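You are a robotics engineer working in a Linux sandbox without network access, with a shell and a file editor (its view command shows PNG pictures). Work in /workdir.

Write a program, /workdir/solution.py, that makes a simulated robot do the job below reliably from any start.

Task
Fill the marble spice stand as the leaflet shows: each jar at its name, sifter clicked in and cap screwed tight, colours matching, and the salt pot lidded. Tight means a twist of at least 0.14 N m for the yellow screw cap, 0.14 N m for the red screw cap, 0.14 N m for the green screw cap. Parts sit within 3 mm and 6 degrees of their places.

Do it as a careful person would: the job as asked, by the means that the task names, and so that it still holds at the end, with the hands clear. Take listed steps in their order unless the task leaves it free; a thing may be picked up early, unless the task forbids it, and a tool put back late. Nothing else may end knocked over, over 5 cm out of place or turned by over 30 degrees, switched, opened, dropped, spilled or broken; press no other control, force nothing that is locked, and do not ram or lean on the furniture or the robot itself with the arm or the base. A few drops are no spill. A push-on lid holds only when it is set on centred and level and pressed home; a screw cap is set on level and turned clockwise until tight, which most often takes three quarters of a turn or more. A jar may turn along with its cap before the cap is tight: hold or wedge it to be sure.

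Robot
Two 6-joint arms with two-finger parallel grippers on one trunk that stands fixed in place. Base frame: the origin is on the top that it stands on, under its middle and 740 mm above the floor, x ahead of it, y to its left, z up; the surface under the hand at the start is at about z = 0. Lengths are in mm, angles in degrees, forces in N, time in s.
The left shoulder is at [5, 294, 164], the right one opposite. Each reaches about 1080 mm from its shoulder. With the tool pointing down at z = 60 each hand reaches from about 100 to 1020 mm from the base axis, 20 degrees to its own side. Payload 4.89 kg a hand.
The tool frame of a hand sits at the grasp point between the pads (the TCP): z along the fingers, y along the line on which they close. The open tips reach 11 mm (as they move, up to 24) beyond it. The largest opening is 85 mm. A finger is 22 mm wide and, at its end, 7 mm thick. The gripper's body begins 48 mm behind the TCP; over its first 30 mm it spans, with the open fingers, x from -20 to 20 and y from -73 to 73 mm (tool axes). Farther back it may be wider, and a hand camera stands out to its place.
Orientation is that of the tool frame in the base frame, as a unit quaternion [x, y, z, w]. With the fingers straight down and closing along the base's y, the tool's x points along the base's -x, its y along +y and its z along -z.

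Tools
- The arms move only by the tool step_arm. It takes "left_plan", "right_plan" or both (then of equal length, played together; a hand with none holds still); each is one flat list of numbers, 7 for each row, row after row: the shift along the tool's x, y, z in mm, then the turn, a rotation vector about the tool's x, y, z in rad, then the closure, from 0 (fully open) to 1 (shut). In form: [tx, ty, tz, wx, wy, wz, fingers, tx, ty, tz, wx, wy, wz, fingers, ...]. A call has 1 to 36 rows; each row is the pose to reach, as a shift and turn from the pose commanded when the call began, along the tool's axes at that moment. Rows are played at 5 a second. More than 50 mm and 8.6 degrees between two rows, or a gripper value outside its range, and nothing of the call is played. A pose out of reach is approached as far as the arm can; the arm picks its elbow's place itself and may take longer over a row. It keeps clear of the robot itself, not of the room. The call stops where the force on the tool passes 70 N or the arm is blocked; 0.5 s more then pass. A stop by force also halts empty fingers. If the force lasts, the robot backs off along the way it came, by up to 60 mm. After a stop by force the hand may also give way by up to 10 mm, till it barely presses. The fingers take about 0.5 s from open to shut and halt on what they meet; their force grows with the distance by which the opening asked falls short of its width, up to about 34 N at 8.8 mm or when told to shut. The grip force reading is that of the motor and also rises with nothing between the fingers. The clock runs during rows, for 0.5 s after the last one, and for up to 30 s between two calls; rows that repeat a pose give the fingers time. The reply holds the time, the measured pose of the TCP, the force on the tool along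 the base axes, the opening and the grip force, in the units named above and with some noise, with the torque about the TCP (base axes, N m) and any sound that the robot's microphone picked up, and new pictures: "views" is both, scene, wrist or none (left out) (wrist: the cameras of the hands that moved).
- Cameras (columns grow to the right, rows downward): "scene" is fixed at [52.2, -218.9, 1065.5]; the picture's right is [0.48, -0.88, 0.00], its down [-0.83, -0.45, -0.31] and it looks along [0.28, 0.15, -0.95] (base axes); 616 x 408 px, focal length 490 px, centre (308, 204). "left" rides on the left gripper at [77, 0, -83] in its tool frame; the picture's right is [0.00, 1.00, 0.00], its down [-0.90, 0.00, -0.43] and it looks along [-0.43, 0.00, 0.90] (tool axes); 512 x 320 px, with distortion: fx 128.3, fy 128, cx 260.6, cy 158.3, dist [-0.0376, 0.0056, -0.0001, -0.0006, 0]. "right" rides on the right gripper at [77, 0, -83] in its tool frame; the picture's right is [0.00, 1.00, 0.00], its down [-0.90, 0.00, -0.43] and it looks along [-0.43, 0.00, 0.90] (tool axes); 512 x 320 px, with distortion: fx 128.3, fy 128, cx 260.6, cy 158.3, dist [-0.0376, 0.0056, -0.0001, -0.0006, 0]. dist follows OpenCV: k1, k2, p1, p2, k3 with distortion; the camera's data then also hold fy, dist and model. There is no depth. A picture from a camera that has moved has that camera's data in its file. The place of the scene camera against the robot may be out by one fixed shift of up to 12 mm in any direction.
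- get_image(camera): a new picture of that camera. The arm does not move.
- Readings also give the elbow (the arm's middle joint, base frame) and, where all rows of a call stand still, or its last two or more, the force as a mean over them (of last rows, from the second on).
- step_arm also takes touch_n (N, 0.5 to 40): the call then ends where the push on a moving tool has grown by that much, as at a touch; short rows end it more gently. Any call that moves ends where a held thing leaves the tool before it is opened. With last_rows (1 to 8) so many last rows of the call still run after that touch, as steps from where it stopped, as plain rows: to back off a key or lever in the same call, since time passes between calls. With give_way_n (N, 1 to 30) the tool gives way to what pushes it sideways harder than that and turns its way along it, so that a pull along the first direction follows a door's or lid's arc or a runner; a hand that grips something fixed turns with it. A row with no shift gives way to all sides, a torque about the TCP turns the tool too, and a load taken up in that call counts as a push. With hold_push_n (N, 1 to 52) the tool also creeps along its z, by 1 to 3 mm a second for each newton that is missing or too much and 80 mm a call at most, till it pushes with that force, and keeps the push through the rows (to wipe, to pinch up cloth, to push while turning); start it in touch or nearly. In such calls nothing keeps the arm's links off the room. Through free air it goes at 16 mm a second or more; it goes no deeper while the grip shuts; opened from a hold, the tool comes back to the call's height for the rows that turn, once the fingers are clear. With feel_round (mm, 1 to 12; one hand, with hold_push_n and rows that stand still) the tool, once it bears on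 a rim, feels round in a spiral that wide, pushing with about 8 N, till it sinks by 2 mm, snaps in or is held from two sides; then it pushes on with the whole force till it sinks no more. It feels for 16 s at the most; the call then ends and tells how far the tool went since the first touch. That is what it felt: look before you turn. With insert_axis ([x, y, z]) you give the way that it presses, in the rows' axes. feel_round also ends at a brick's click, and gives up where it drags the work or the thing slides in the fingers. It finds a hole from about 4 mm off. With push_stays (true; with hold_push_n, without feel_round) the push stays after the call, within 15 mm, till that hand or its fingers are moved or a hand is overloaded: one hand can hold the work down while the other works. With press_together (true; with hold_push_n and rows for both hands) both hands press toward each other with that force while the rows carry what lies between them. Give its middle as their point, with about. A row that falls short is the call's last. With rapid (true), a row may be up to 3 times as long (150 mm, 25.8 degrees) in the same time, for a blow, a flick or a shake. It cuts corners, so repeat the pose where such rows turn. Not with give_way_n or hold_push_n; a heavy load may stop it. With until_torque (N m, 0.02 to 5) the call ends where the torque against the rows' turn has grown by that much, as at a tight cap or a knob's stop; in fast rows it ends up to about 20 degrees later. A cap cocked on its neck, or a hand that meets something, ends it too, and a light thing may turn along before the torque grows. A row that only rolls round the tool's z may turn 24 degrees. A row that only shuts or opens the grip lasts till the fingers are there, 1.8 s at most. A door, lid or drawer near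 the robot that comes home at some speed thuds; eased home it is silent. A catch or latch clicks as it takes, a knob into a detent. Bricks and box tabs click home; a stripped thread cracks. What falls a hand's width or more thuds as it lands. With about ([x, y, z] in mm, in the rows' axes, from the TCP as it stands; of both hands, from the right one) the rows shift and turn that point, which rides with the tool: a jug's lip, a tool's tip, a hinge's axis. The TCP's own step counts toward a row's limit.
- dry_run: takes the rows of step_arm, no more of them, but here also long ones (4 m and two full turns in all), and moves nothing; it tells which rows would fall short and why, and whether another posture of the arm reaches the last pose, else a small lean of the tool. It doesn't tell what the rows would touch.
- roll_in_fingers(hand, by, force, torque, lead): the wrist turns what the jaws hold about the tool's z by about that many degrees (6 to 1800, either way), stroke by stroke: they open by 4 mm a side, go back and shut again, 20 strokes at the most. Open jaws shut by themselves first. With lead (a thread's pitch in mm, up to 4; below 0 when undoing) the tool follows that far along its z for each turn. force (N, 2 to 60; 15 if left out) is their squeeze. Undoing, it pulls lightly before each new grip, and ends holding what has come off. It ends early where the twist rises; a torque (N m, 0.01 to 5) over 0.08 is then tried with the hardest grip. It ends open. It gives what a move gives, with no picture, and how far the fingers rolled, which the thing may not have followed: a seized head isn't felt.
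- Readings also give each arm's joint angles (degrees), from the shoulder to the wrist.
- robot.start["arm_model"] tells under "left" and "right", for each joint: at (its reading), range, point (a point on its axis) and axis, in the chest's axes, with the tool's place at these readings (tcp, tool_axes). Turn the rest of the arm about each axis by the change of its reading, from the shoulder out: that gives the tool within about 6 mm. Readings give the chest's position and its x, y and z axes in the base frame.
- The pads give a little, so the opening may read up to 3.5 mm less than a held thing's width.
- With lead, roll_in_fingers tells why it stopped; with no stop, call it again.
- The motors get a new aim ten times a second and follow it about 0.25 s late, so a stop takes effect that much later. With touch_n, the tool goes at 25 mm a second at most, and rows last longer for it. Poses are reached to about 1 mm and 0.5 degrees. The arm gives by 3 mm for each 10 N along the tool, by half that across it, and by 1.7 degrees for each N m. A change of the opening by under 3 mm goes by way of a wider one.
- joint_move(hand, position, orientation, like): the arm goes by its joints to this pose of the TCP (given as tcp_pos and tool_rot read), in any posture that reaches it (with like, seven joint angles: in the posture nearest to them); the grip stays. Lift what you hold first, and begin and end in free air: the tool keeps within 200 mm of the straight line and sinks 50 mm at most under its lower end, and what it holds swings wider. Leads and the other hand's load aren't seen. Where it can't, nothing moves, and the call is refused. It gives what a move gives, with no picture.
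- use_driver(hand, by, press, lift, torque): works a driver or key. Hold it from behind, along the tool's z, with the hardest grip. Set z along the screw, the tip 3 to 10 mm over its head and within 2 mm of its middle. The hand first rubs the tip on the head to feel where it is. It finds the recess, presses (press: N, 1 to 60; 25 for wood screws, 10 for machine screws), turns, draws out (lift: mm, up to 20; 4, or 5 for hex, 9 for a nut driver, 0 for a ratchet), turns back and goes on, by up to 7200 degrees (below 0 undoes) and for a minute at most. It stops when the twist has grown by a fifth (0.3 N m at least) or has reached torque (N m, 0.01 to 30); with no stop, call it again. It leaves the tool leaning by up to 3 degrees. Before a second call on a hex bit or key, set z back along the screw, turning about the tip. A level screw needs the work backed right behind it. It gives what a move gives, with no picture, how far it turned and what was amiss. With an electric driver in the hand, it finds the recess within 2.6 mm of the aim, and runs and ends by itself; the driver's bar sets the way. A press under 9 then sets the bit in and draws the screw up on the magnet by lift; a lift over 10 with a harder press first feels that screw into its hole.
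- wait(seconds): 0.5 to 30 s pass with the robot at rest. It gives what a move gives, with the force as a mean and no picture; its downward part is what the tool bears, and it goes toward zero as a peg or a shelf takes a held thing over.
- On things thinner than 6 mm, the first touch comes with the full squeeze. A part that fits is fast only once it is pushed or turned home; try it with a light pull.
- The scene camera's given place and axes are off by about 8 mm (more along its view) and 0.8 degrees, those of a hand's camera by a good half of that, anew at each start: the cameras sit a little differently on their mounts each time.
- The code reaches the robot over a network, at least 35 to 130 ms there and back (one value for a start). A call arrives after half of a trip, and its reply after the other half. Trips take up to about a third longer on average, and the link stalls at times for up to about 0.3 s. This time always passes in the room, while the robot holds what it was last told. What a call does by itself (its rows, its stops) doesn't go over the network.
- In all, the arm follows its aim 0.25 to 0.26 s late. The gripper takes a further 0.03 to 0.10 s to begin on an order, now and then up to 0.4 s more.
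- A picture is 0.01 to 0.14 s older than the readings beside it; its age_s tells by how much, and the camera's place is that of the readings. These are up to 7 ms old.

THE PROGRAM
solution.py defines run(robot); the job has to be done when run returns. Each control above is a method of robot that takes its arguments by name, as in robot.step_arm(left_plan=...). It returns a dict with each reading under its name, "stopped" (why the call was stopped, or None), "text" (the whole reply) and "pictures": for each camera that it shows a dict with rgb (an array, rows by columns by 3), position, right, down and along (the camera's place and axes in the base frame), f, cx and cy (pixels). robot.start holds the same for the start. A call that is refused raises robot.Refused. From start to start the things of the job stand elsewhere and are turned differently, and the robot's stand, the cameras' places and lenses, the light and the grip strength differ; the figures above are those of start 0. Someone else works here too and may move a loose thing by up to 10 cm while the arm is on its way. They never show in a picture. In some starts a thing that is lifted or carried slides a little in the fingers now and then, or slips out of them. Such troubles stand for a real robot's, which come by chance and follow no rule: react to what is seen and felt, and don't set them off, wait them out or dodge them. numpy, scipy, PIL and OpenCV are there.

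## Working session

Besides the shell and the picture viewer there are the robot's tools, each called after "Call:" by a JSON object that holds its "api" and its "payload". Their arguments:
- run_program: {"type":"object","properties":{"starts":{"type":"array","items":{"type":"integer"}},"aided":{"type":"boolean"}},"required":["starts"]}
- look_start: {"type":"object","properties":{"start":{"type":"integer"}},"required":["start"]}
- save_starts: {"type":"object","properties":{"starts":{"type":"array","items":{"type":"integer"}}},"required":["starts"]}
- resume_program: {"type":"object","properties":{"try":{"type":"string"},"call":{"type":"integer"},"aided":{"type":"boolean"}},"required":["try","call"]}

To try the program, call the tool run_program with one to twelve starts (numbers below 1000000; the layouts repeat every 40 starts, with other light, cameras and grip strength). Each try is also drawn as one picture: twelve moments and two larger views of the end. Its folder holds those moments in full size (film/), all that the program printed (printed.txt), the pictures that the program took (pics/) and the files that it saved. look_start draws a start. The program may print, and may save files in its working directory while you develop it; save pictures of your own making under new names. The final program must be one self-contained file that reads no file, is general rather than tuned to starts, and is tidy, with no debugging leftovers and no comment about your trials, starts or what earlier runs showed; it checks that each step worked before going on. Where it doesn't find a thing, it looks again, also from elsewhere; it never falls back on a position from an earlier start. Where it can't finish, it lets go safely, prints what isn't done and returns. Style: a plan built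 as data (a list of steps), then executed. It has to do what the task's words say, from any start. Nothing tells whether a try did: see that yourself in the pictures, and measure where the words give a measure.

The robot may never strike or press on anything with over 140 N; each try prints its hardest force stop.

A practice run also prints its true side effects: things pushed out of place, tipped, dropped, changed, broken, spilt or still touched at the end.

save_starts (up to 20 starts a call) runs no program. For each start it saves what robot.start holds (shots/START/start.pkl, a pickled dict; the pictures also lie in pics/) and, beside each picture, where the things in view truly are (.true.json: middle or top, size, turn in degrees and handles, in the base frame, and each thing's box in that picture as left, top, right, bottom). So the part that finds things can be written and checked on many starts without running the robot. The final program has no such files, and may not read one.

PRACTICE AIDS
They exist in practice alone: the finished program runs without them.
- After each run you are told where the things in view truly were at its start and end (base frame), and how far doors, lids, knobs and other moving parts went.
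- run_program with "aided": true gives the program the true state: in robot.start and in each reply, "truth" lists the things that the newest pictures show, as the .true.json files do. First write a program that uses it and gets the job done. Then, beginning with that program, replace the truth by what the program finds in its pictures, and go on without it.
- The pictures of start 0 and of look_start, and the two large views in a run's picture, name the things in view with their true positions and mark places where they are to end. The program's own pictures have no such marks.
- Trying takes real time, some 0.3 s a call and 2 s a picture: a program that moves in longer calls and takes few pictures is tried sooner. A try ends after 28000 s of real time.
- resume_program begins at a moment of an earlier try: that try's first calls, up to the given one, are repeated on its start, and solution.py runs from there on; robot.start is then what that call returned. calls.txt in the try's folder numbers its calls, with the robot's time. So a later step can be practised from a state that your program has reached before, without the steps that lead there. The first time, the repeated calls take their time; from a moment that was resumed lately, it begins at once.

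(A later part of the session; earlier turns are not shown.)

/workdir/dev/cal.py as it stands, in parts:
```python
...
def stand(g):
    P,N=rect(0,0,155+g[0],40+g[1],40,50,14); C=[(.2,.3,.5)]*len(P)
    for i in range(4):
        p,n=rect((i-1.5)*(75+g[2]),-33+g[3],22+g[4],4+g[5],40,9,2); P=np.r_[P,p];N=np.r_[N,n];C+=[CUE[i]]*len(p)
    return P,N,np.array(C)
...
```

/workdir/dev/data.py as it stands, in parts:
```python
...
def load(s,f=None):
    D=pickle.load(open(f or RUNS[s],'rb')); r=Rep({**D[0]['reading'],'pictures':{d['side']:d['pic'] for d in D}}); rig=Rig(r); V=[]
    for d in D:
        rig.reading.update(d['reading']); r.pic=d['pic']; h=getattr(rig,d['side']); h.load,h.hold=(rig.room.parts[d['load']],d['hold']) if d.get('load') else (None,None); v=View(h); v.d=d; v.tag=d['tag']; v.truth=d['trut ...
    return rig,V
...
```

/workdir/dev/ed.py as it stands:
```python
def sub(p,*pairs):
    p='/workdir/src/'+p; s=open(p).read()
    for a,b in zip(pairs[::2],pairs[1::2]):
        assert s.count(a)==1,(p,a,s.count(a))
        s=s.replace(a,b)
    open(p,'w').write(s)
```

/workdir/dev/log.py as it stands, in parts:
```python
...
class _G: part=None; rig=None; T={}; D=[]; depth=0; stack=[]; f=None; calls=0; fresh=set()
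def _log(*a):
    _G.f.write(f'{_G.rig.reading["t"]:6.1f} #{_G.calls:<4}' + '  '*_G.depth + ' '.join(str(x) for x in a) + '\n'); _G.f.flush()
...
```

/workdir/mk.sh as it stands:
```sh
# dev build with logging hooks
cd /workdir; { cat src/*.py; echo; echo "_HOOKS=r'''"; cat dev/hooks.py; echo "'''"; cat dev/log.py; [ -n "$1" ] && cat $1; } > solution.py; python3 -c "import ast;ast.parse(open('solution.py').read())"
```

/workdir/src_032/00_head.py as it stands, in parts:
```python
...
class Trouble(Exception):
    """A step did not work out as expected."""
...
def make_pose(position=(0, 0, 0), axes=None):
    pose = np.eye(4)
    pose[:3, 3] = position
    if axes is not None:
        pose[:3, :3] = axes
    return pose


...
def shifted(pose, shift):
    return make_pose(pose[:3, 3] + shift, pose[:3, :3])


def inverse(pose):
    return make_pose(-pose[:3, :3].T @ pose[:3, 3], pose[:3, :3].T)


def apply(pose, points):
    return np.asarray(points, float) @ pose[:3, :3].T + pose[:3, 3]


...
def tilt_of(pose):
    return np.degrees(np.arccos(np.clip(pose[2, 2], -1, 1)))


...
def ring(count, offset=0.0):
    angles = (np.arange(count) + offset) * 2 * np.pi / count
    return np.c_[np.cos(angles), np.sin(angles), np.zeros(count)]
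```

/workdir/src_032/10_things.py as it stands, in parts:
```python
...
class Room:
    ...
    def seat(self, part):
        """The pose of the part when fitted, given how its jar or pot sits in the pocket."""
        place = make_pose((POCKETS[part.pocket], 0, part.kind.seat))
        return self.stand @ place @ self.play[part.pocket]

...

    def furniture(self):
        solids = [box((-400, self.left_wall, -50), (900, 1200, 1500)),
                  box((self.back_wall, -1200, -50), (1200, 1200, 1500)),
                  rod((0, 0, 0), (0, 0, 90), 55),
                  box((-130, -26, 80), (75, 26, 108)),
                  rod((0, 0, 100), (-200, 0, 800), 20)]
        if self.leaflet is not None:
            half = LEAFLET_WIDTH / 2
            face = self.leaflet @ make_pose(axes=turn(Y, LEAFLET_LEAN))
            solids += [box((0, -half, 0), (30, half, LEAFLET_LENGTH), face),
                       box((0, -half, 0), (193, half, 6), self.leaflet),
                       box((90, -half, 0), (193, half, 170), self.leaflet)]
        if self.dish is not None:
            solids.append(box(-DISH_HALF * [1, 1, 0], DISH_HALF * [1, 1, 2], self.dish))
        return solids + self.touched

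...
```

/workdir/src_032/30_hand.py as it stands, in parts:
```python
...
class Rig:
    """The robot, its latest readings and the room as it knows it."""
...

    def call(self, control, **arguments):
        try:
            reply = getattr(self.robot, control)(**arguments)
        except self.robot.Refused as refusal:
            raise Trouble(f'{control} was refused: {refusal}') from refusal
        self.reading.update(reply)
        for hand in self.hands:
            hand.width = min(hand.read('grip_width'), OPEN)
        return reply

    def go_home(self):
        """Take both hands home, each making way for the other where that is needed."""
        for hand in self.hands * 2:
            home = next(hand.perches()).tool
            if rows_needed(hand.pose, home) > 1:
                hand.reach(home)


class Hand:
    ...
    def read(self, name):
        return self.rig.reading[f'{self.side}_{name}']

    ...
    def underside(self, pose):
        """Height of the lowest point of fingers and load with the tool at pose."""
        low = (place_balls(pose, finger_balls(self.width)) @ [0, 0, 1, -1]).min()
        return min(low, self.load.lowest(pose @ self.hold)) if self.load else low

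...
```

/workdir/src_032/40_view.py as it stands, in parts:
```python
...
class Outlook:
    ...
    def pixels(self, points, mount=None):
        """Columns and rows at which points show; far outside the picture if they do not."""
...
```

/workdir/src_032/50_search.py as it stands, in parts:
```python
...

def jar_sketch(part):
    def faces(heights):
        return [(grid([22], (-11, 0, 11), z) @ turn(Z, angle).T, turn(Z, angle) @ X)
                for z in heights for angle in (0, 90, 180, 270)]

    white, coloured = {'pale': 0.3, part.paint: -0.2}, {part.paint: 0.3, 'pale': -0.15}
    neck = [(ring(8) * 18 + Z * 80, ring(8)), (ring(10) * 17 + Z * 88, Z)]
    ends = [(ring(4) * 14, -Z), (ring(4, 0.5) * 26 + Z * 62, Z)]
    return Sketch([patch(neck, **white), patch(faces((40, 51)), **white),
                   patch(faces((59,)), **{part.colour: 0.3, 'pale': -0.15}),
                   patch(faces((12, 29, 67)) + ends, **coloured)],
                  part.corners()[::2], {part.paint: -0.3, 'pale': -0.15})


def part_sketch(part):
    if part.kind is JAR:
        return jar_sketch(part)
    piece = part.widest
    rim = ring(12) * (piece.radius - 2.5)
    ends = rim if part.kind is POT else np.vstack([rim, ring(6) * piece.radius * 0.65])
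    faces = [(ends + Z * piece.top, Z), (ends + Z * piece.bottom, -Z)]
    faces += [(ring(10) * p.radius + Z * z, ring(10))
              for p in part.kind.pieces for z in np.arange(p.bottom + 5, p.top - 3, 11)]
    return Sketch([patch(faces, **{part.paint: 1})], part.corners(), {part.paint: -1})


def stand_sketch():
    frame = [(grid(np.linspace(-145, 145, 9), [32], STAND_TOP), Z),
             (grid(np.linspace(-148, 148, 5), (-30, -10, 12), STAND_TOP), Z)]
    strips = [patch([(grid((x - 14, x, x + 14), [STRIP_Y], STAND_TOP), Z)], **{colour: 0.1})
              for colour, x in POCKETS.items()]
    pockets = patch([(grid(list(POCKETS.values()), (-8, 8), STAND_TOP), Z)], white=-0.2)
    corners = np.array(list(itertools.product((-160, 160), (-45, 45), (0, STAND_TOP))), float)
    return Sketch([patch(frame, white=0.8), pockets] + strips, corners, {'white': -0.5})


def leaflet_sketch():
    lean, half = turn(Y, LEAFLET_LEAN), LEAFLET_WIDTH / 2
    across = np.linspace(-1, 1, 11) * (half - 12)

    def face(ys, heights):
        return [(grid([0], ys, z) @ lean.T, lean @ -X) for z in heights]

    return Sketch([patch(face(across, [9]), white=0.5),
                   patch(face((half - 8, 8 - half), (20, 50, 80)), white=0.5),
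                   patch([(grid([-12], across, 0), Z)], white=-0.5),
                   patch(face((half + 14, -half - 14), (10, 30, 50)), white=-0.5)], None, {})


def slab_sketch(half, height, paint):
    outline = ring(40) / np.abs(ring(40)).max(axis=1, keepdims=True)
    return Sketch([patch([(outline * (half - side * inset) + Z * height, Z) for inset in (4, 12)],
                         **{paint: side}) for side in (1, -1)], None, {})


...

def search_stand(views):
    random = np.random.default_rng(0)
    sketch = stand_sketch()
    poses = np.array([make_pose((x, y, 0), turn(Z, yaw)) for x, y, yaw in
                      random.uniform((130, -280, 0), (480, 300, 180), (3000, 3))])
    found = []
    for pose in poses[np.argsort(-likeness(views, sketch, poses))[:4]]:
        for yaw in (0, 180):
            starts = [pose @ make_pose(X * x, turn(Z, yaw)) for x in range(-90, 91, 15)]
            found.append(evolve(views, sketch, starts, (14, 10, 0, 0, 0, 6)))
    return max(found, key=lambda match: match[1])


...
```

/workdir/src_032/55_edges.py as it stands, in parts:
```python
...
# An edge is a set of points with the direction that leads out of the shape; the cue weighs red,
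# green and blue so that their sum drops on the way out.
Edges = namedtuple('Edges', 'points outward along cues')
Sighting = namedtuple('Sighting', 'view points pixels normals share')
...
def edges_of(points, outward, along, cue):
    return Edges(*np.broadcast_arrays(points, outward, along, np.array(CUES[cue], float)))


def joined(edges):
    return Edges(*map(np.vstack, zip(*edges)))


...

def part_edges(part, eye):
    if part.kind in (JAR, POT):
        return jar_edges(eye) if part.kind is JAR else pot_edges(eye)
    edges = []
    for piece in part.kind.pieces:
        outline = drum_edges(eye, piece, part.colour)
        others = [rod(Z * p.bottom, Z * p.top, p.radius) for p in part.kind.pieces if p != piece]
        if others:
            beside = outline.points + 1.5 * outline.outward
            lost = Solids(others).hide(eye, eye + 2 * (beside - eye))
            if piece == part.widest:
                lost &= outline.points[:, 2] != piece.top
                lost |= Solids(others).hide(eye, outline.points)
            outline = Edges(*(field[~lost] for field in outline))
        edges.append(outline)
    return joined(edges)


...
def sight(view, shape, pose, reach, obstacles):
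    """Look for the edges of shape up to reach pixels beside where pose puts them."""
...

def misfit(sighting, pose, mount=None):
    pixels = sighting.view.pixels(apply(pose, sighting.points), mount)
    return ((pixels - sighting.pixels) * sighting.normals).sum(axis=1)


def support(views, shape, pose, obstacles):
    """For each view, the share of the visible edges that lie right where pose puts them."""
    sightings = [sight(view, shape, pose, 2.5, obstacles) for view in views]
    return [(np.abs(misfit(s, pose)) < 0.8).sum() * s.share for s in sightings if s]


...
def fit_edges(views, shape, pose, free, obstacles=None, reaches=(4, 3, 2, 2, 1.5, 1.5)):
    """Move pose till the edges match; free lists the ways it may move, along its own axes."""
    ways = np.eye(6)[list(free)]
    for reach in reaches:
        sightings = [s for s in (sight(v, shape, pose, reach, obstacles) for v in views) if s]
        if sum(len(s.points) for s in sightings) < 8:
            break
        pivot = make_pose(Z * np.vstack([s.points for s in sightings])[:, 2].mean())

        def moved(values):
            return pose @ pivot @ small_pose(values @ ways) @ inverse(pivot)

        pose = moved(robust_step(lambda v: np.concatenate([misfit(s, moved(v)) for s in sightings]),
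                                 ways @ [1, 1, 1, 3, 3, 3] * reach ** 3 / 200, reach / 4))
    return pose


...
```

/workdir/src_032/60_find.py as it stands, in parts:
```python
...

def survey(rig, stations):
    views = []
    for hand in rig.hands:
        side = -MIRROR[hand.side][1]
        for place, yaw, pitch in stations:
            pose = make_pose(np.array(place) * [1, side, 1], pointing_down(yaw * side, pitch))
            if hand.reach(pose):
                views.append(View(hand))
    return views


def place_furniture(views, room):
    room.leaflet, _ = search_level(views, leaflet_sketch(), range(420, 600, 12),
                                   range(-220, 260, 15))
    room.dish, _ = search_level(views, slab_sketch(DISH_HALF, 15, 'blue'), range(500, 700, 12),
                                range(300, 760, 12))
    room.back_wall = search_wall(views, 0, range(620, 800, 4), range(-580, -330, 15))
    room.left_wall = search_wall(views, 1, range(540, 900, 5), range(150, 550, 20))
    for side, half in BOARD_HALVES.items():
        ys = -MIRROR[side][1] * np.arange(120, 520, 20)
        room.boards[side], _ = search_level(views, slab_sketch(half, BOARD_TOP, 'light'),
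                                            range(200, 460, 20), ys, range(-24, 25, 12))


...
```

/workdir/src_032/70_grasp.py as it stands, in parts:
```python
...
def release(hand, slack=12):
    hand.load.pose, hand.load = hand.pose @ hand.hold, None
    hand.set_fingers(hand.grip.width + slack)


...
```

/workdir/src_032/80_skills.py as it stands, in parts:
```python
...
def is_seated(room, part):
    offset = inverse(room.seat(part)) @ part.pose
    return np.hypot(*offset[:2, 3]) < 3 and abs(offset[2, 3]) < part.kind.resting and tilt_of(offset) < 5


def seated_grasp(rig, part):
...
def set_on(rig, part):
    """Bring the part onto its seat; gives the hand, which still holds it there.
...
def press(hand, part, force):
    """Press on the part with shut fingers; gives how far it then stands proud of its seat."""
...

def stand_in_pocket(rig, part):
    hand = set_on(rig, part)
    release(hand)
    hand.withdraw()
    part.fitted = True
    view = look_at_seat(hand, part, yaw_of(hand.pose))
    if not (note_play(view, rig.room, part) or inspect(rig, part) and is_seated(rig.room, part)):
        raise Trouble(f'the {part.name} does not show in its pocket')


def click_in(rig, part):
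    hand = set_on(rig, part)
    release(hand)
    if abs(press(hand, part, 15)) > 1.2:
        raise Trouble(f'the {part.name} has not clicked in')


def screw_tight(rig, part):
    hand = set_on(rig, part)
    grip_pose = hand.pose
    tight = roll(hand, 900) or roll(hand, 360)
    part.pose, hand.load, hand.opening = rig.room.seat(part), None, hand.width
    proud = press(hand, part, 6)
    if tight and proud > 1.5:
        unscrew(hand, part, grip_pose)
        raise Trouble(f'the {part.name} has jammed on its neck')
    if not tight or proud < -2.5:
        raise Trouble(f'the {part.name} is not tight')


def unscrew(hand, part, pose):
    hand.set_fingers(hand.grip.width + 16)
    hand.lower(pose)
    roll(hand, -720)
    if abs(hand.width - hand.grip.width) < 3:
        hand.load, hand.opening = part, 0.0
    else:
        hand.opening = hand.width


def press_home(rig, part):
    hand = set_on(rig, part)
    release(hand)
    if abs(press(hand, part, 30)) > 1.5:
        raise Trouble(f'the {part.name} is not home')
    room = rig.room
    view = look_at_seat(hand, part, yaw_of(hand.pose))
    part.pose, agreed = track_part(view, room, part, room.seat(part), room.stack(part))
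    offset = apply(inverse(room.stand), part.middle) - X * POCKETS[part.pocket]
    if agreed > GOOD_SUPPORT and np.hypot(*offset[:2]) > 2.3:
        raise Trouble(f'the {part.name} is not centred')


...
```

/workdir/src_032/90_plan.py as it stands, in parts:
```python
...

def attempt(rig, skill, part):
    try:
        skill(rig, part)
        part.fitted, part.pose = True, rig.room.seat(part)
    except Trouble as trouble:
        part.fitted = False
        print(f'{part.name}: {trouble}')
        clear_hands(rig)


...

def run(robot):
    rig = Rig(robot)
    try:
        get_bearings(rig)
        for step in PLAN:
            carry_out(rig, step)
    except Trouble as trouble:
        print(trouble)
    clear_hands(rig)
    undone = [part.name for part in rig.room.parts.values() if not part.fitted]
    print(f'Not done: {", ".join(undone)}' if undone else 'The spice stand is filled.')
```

```bash
cd /workdir; awk 'length>100{print FILENAME":"FNR": "$0}' src/*.py; cat > dev/unused.py <<'EOF'
import ast,re,glob,collections
s=''.join(open(f).read() for f in sorted(glob.glob('/workdir/src/*.py'))); t=ast.parse(s)
uses=collections.Counter()
for n in ast.walk(t):
    if isinstance(n,ast.Name) and isinstance(n.ctx,ast.Load): uses[n.id]+=1
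    if isinstance(n,ast.Attribute) and isinstance(n.ctx,ast.Load): uses[n.attr]+=1
for n in ast.walk(t):
    if isinstance(n,(ast.FunctionDef,ast.ClassDef)) and not uses[n.name] and not n.name.startswith('__'): print('def',n.name)
    if isinstance(n,ast.Name) and isinstance(n.ctx,ast.Store) and not uses[n.id] and n.id!='_': print('var',n.id)
    if isinstance(n,ast.Attribute) and isinstance(n.ctx,ast.Store) and not uses[n.attr]: print('attr',n.attr)
    if isinstance(n,ast.alias) and not uses[n.asname or n.name]: print('import',n.name)
    if isinstance(n,ast.FunctionDef):
        loc={x.id for x in ast.walk(n) if isinstance(x,ast.Name) and isinstance(x.ctx,ast.Load)}
        for a in n.args.args:
            if a.arg not in loc and a.arg!='self': print('arg',n.name,a.arg)
        for x in ast.walk(n):
            if isinstance(x,ast.Name) and isinstance(x.ctx,ast.Store) and x.id not in loc and x.id!='_': print('local',n.name,x.id)
import builtins
defs={n.name for n in ast.walk(t) if isinstance(n,(ast.FunctionDef,ast.ClassDef))}|{n.id for n in ast.walk(t) if isinstance(n,ast.Name) and isinstance(n.ctx,ast.Store)}|{n.arg for n in ast.walk(t) if isinstance(n,ast.arg)}|{n.asname or n.name for n in ast.walk(t) if isinstance(n,ast.alias)}|{n.name for n in ast.walk(t) if isinstance(n,ast.ExceptHandler)}|set(dir(builtins))
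print('undefined',{n.id for n in ast.walk(t) if isinstance(n,ast.Name)}-defs)
print('no doc',[n.name for n in ast.walk(t) if isinstance(n,ast.FunctionDef) and not ast.get_docstring(n) and n.end_lineno-n.lineno>7])
EOF
python3 dev/unused.py; python3 - <<'EOF'
import pickle
D=pickle.load(open('/workdir/runs/032_start47/data.pkl','rb'))
print([ (i,d['reading'].get('heard')) for i,d in enumerate(D)][40:56]); print(D[-1]['reading'].keys())
EOF
```

```text
src/50_search.py:168:             poses += [shifted(pose, shift) for shift in [0 * X, *ring(5) * (4 if clue.radius else 8)]]
src/55_edges.py:88:     return joined([edges_of(rim, out, along, 'white'), edges_of(rim[far], out[far], along[far], 'blue'),
src/55_edges.py:126:     pixels, beside, ahead = (view.pixels(apply(pose, points + step)) for step in (0, outward, along))
src/55_edges.py:190:         sightings = [s for s in (sight(v, stand_edges, stand, reach, obstacles) for v in views) if s]
src/80_skills.py:63:     return np.hypot(*offset[:2, 3]) < 3 and abs(offset[2, 3]) < part.kind.resting and tilt_of(offset) < 5
arg stand_edges eye
arg underside_edges eye
arg search_everywhere part
def run
undefined set()
no doc ['jar_sketch', 'part_sketch', 'leaflet_sketch', 'search_stand', 'part_edges', 'survey', 'place_furniture', 'screw_tight', 'press_home', 'run', '__init__', 'furniture', '__init__', 'call', '__init__']
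[(40, None), (41, None), (42, None), (43, None), (44, None), (45, None), (46, None), (47, 'snap'), (48, 'snap'), (49, 'snap'), (50, 'snap'), (51, 'snap'), (52, 'snap'), (53, 'snap'), (54, 'snap'), (55, 'snap')]
dict_keys(['stopped', 't', 'left_tcp_pos', 'left_tool_rot', 'left_contact_force', 'left_torque', 'left_grip_width', 'left_gripper_force', 'left_joint angles', 'left_elbow', 'right_tcp_pos', 'right_tool_rot', 'right_contact_force', 'right_torque', 'right_grip_width', 'right_gripper_force', 'right_joint angles', 'right_elbow', 'chest position', 'chest axes', "left joints allow a turn about the tool's z of", "right joints allow a turn about the tool's z of", 'left_mean force', 'right_mean force', 'taken', 'stopped in row 7 (left hand)', 'the left tool went since the first touch', 'stopped in row 2 (left hand)', 'stopped in row 13 (left hand)', 'stopped in row 12 (left hand)', 'heard', 'stopped in row 7 (right hand)', 'stopped in row 12 (right hand)', 'stopped in row 6 (right hand)', 'stopped in row 13 (right hand)', 'stopped in row 8 (right hand)', 'fingers rolled', 'strokes', 'stopped in row 11 (right hand)', 'stopped in row 10 (right hand)', 'stopped in row 6 (left hand)', 'stopped in row 15 (right hand)'])
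```

```bash
cd /workdir; python3 - <<'EOF'
exec(open('dev/ed.py').read())
sub('50_search.py',
'''            poses += [shifted(pose, shift) for shift in [0 * X, *ring(5) * (4 if clue.radius else 8)]]
''','''            poses += [pose] + [shifted(pose, way * (4 if clue.radius else 8)) for way in ring(5)]
''',
'''def jar_sketch(part):
''','''def jar_sketch(part):
    """A white neck, white labels with a coloured band, and the spice behind the glass."""
''',
'''def part_sketch(part):
''','''def part_sketch(part):
    """The paint on a part's faces; all parts but the jars are of one colour."""
''',
'''def stand_sketch():
''','''def stand_sketch():
    """A white block with darker pockets and a coloured name strip beside each."""
''',
'''def leaflet_sketch():
''','''def leaflet_sketch():
    """The white lower margins of the leaning leaflet, against the darker counter."""
''',
'''def slab_sketch(half, height, paint):
''','''def slab_sketch(half, height, paint):
    """A flat rectangle with the paint just inside its outline and none just outside."""
''',
'''def search_stand(views):
''','''def search_stand(views):
    """The pose on the counter that looks most like the stand, and how much."""
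''')
sub('55_edges.py',
'''    return joined([edges_of(rim, out, along, 'white'), edges_of(rim[far], out[far], along[far], 'blue'),
''','''    return joined([edges_of(rim, out, along, 'white'),
                   edges_of(rim[far], out[far], along[far], 'blue'),
''',
'''    pixels, beside, ahead = (view.pixels(apply(pose, points + step)) for step in (0, outward, along))
''','''    pixels, beside, ahead = view.pixels(apply(pose, [points, points + outward, points + along]))
''',
'''def misfit(sighting, pose, mount=None):
''','''def sight_all(views, shape, pose, reach, obstacles):
    sightings = (sight(view, shape, pose, reach, obstacles) for view in views)
    return [sighting for sighting in sightings if sighting]


def misfit(sighting, pose, mount=None):
''',
'''    sightings = [sight(view, shape, pose, 2.5, obstacles) for view in views]
    return [(np.abs(misfit(s, pose)) < 0.8).sum() * s.share for s in sightings if s]
''','''    return [(np.abs(misfit(sighting, pose)) < 0.8).sum() * sighting.share
            for sighting in sight_all(views, shape, pose, 2.5, obstacles)]
''',
'''[s for s in (sight(v, shape, pose, reach, obstacles) for v in views) if s]''','''sight_all(views, shape, pose, reach, obstacles)''',
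'''[s for s in (sight(v, stand_edges, stand, reach, obstacles) for v in views) if s]''','''sight_all(views, stand_edges, stand, reach, obstacles)''',
'''def part_edges(part, eye):
''','''def part_edges(part, eye):
    """The edges of a part that stand out when it is seen from eye, in its own frame."""
''',
'''# green and blue so that their sum drops on the way out.
''','''# green and blue so that their sum drops on the way out.  A shape is a function that gives a
# thing's edges for an eye at a given place in the thing's frame.
''')
sub('60_find.py',
'''def survey(rig, stations):
''','''def survey(rig, stations):
    """A view with each hand from each of the stations that it can get to."""
''',
'''def place_furniture(views, room):
''','''def place_furniture(views, room):
    """Find what must be left alone: leaflet, dish, walls and the two boards."""
''')
sub('80_skills.py',
'''    offset = inverse(room.seat(part)) @ part.pose
    return np.hypot(*offset[:2, 3]) < 3 and abs(offset[2, 3]) < part.kind.resting and tilt_of(offset) < 5
''','''    offset = inverse(room.seat(part)) @ part.pose
    x, y, z = offset[:3, 3]
    return np.hypot(x, y) < 3 and abs(z) < part.kind.resting and tilt_of(offset) < 5
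''',
'''def stand_in_pocket(rig, part):
''','''def stand_in_pocket(rig, part):
    """Stand a jar or the pot in its pocket, and see that it is there."""
''',
'''def click_in(rig, part):
    hand = set_on(rig, part)
    release(hand)
    if abs(press(hand, part, 15)) > 1.2:
        raise Trouble(f'the {part.name} has not clicked in')
''','''def click_in(rig, part):
    """Press a sifter into its jar's neck; it must go all the way in and not pop out again."""
    hand = set_on(rig, part)
    release(hand)
    proud = press(hand, part, 15)
    if rig.last_sound().endswith('pop') or abs(proud) > 1.2:
        raise Trouble(f'the {part.name} has not clicked in')
''',
'''def screw_tight(rig, part):
''','''def screw_tight(rig, part):
    """Screw a cap on till the twist is reached, and feel that it has gone all the way down."""
''',
'''def unscrew(hand, part, pose):
''','''def unscrew(hand, part, pose):
    """Undo a cap; the hand ends holding it if it has come off."""
''',
'''def press_home(rig, part):
''','''def press_home(rig, part):
    """Press the lid onto the pot, and see that it sits down and centred."""
''')
sub('30_hand.py',
'''    def call(self, control, **arguments):
''','''    def call(self, control, **arguments):
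        """Use one of the robot's controls and take in its readings."""
''',
'''    def go_home(self):
''','''    def last_sound(self):
        """The latest sound that was heard since this was last asked."""
        return str(self.reading.pop('heard', ''))

    def go_home(self):
''')
sub('10_things.py','''    def furniture(self):
''','''    def furniture(self):
        """Walls, the camera mast, leaflet and dish, and what a hand has met unawares."""
''')
sub('90_plan.py','''def attempt(rig, skill, part):
''','''def attempt(rig, skill, part):
    """Try once to fit the part; if that goes wrong, say why and free the hands."""
''','''def run(robot):
''','''def run(robot):
    """Do the job, and tell what is left undone."""
''')
EOF
awk 'length>100{print FILENAME":"FNR": "$0}' src/*.py; python3 dev/unused.py; python3 dev/under.py 100 | head -4; cat dev/moves.py | head -30
```

```text
arg stand_edges eye
arg underside_edges eye
arg search_everywhere part
def run
undefined set()
no doc ['__init__', '__init__', '__init__']
yellow cap score 0.76 under 1.00 [ 0.04 -0.18  0.  ] [0.68 0.86 1.  ]
  afar [(np.float64(0.92), array([ 0., -0.,  0.]))]
  lean 130.0 tool 50.0 [ 426.11 -336.13   32.05]
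green cap score 0.65 under 0.70 [ 0.24 -0.01  0.  ] [0.68 0.84 0.84]
import numpy as np,pickle,glob,sys
np.set_printoptions(precision=0,suppress=True,linewidth=200)
for f in sorted(glob.glob(f'runs/{sys.argv[1]}/data.pkl')):
    D=pickle.load(open(f,'rb')); last={}; held=set(); o=[]
    for i,d in enumerate(D):
        if d['load']: held.add(d['load'].replace(' cap',' screw cap'))
        for n,t in d['truth'].items():
            c=np.array(t['centre'])
            if n in last and np.linalg.norm(c-last[n])>8 and not any(n.endswith(h) for h in held) and 'steak' not in n: o.append(f'v{i} t{d["reading"]["t"]:.0f} {n} {last[n]}->{c} [{d["tag"].split("/")[-1]}]')
            last[n]=c
    print(f[5:16],*o[:3],sep=' | ')
```

```bash
cd /workdir; for f in $(grep -l "left the fingers" runs/*/log.txt); do echo "== $f"; grep -B3 -A4 "TROUBLE.*left the fingers" $f | cut -c1-210 | grep -v attempt; done | head -90
```

```text
== runs/015_start4/log.txt
 726.8 #365   pick left grip 44 open 68 lean 0 tooltilt 0 yaw -54
 734.0 #369     track_part v74 salt pot agreed 0.92 moved [ 0.3 -0.2  0. ] err [ 0.9 -0.8 -0.5] tilt 0.0/0
 741.5 #374     > step_arm left {} | stopped in row 6 (left hand): the held thing left the tool; the commanded pose is now the measured one [] [349.  227.5 176.4] F [0.6, -1.1, 0.3] w 0.0 {"left joints allow a 
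 741.5 #374     TROUBLE in pick : the salt pot has left the fingers
 741.5 #374   recover 
 747.3 #380   inspect v77 True [351.  229.7  35.5] flat True err [ 0.  -0.3 -0.5] tilt 0.0/0
 747.3 #380   pick left grip 44 open 68 lean 0 tooltilt 0 yaw 34
 757.6 #384     track_part v78 salt pot agreed 0.78 moved [0.1 0.8 0. ] err [ 0.1  0.5 -0.5] tilt 0.0/0
== runs/016_start10/log.txt
 745.7 #342     track_part v77 salt pot agreed 0.90 moved [ 0.3 -0.2  0. ] err [ 0.4 -0.3 -0.5] tilt 0.0/0
 751.8 #346   take v77 done w 43.9
 754.5 #347   > l  | stopped in row 6 (left hand): the held thing left the tool; the commanded pose is now the measured one [411.2 297.1 175. ] F [-0.7  0.7 -0.5] w 0.0 {'stopped in row 6 (left hand)': 'the hel
 754.5 #347   TROUBLE in set_on : the salt pot has left the fingers
 760.5 #353   inspect v80 True [414.8 321.6  35.5] flat True err [ 0.8  0.6 -0.5] tilt 0.0/0
 760.5 #353   take left grip 44 open 68 lean 0 tooltilt 0 yaw 51
 770.9 #357     track_part v81 salt pot agreed 0.87 moved [-0.5  0.1 -0. ] err [ 0.3  0.7 -0.5] tilt 0.0/0
 777.2 #361   take v81 done w 43.7
== runs/017_start22/log.txt
 597.7 #347   take v118 done w 35.3
 599.5 #349   check_hold v119 err [ 0.   0.1 -0.3] tilt 0.2/1 gripz 27.9
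 602.6 #350   > r  | stopped in row 11 (right hand): the held thing left the tool; the commanded pose is now the measured one heard: thud [320.6  33.  180.7] F [ 0.7 -0.8 -0.6] w 0.2 
 602.6 #350   TROUBLE in look_at_seat : the red sifter has left the fingers l [119.3 167.2 251.9] F [ 0.4  0.  -0.4] w 56.0 r [320.6  33.  180.7] F [ 0.7 -0.8 -0.6] w 0.2
 602.6 #350   inspect v119 False [320.6  33.    5. ] flat False err [-11.4  42.    0. ] tilt 0.0/0
 602.6 #350   inspect v119 False [320.6  33.    5. ] flat False err [-11.4  42.    0. ] tilt 0.0/0
 602.6 #350   search_around red sifter
Traceback (most recent call last):
== runs/018_start83/log.txt
 468.6 #234 set_down 
 468.6 #235   check_hold v67 err [ 0.2 -0.4  0. ] tilt 0.2/1 gripz 27.6
 477.4 #238   > r touch_n=3 | touch [ 223.5 -171.7   36.2] F [-0.1  0.   0.5] w 0.2 
 477.4 #238   TROUBLE in set_down : the green sifter has left the fingers l [303.  298.2 260. ] F [ 0.3 -0.1  0.7] w 85.0 r [ 223.5 -171.7   36.2] F [-0.1  0.   0.5] w 0.2
 478.4 #239 > r  | stopped in row 3 (right hand): the held thing left the tool; the commanded pose is now the measured one [ 224.  -169.4   40.7] F [-0.7  0.8  0.8] w 0.2 
 493.1 #248 inspect v70 True [ 354.2 -454.6   18. ] flat True err [ 0.2 -0.6 -0. ] tilt 0.0/0
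 493.1 #248 take right grip 44 open 68 lean 0 tooltilt 0 yaw -34
 502.4 #252   track_part v71 yellow cap agreed 0.93 moved [-0.5  0.4  0. ] err [-0.3 -0.2  0. ] tilt 0.0/0
== runs/023_start25/log.txt
 219.6 #105     track_part v35 turmeric jar agreed 0.75 moved [-0.3 -0.3 -0. ] err [-0.4 -0.2  0. ] tilt 0.0/0 dyaw -0.4
 230.6 #113   take v35 done w 44.0
 233.6 #114   > l  | stopped in row 8 (left hand): the held thing left the tool; the commanded pose is now the measured one heard: thud [209.7 253.1 185. ] F [-0.4  0.4 -0.4] w 0.0 
 233.6 #114   TROUBLE in set_on : the turmeric jar has left the fingers l [209.7 253.1 185. ] F [-0.4  0.4 -0.4] w 0.0 r [ 300.9 -299.9  261.5] F [-0.7  0.4 -0.4] w 85.0
 247.1 #122   inspect v38 True [211.  254.5  52. ] flat True err [0.  0.5 0. ] tilt 0.0/0 dyaw -1.3
 247.1 #122   take left grip 44 open 68 lean 0 tooltilt 0 yaw 87
 261.7 #126     track_part v39 turmeric jar agreed 0.78 moved [-0.3  0.3  0. ] err [-0.3  0.7  0. ] tilt 0.0/0 dyaw -0.7
--
 974.5 #476     track_part v111 salt pot lid agreed 0.97 moved [ 0.9  0.  -2.2] err [ 1.   0.6 -2.3] tilt 23.1/22
 982.2 #482   take v111 done w 17.6
 984.4 #483   > r  | stopped in row 6 (right hand): the held thing left the tool; the commanded pose is now the measured one [ 441.3 -274.4  166.1] F [ 0.2 -0.6 -0.1] w 0.0 
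 984.4 #483   TROUBLE in set_on : the salt pot lid has left the fingers l [530.5 200.9 296.1] F [-0.1  0.6  0.4] w 55.7 r [ 441.3 -274.4  166.1] F [ 0.2 -0.6 -0.1] w 0.0
 996.5 #491   inspect v114 True [ 456.1 -275.5   14. ] flat True err [ 0.1  0.5 -0. ] tilt 0.0/0
 996.5 #491   take right grip 18 open 42 lean 0 tooltilt 0 yaw 62
1007.6 #495     track_part v115 salt pot lid agreed 0.91 moved [-0.4  0.1  0. ] err [-0.3  0.6  0. ] tilt 0.0/0
== runs/029_start4/log.txt
 273.8 #142 set_down 
 273.8 #143   check_hold v44 err [-0.  -0.4 -0.5] tilt 0.5/1 gripz 27.0
 279.1 #145   > r touch_n=5.0 | stopped in row 2 (right hand): the held thing left the tool; the commanded pose is now the measured one heard: thud [224.5 -74.8  98.1] F [ 0.   0.4 -0.5] w 0.0 
 279.1 #145   TROUBLE in set_down : the yellow sifter has left the fingers l [301.8 302.  262.9] F [-0.4  0.6 -0.4] w 85.0 r [224.5 -74.8  98.1] F [ 0.   0.4 -0.5] w 0.0
 279.1 #145 FAILED the yellow sifter has left the fingers true [224.0, -77.0, 5.0] tilt 180
 293.2 #154 inspect v47 True [ 456.1 -252.2   22. ] flat True err [ 0.1 -0.2 -0. ] tilt 0.0/0
 293.2 #154 NOW salt pot lid true [456.0, -252.0, 22.0] tilt 0
 293.2 #154 FLIP 120 40
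== runs/032_start69/log.txt
 164.3 #79      track_part v28 parsley jar agreed 0.96 moved [ 0.2  0.  -0. ] err [ 0.6  0.5 -0. ] tilt 0.0/0 dyaw 0.0
 173.1 #85    take v28 done w 44.0
 175.4 #86    > l  | stopped in row 8 (left hand): the held thing left the tool; the commanded pose is now the measured one [339.2 461.2 184.7] F [0.1 0.1 0.2] w 0.2 
 175.4 #86    TROUBLE in set_on : the parsley jar has left the fingers l [339.2 461.2 184.7] F [0.1 0.1 0.2] w 0.2 r [ 300.7 -299.8  260.1] F [ 0.7 -0.4  0. ] w 85.0
 186.3 #94    inspect v31 True [342.3 464.6  44. ] flat True err [-0.7 -0.4 -0. ] tilt 0.0/0 dyaw -0.9
 186.3 #94    take left grip 44 open 68 lean 0 tooltilt 0 yaw 90
 198.0 #98      track_part v32 parsley jar agreed 0.95 moved [-0.1  0.3  0. ] err [-0.8 -0.1  0. ] tilt 0.0/0 dyaw -0.2
```

```bash
cd /workdir; cat > dev/x5.py <<'EOF'


# ---- experiment: drop the load at random moments while it is carried
_c5=Rig.call; _G.rnd=None; _G.drops=0
def _drop_call(self, control, **k):
    hand=next((h for h in self.hands if h.load and f'{h.side}_plan' in k),None)
    if hand and _G.drops<6 and not k.get('hold_push_n') and not k.get('touch_n'):
        _G.rnd=_G.rnd or np.random.default_rng(int(1000*abs(self.room.stand[0,3])))
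        key=f'{hand.side}_plan'; rows=np.reshape(k[key],(-1,7)).copy()
        for i,row in enumerate(rows[:-3]):
            pose=hand.pose@make_pose(row[:3],Rotation.from_rotvec(row[3:6]).as_matrix())
            if hand.underside(pose)>60 and _G.rnd.random()<0.02:
                _G.drops+=1; rows=rows[:i+3]; rows[i:,6]=1-(hand.grip.width+8)/85
                _c5(self,control,**{key:[float(x) for x in rows.ravel()]})
                r=_c5(self,control,**{key:[0,0,0,0,0,0,1.0]*2}); r['stopped']='injected'
                _log('INJECTED',hand.load.name,'at',pose[:3,3],'stand',self.room.stand[:2,3]); return r
    return _c5(self, control, **k)
Rig.call=_drop_call
EOF
sh mk.sh dev/x5.py
```

```text
(no output)
```

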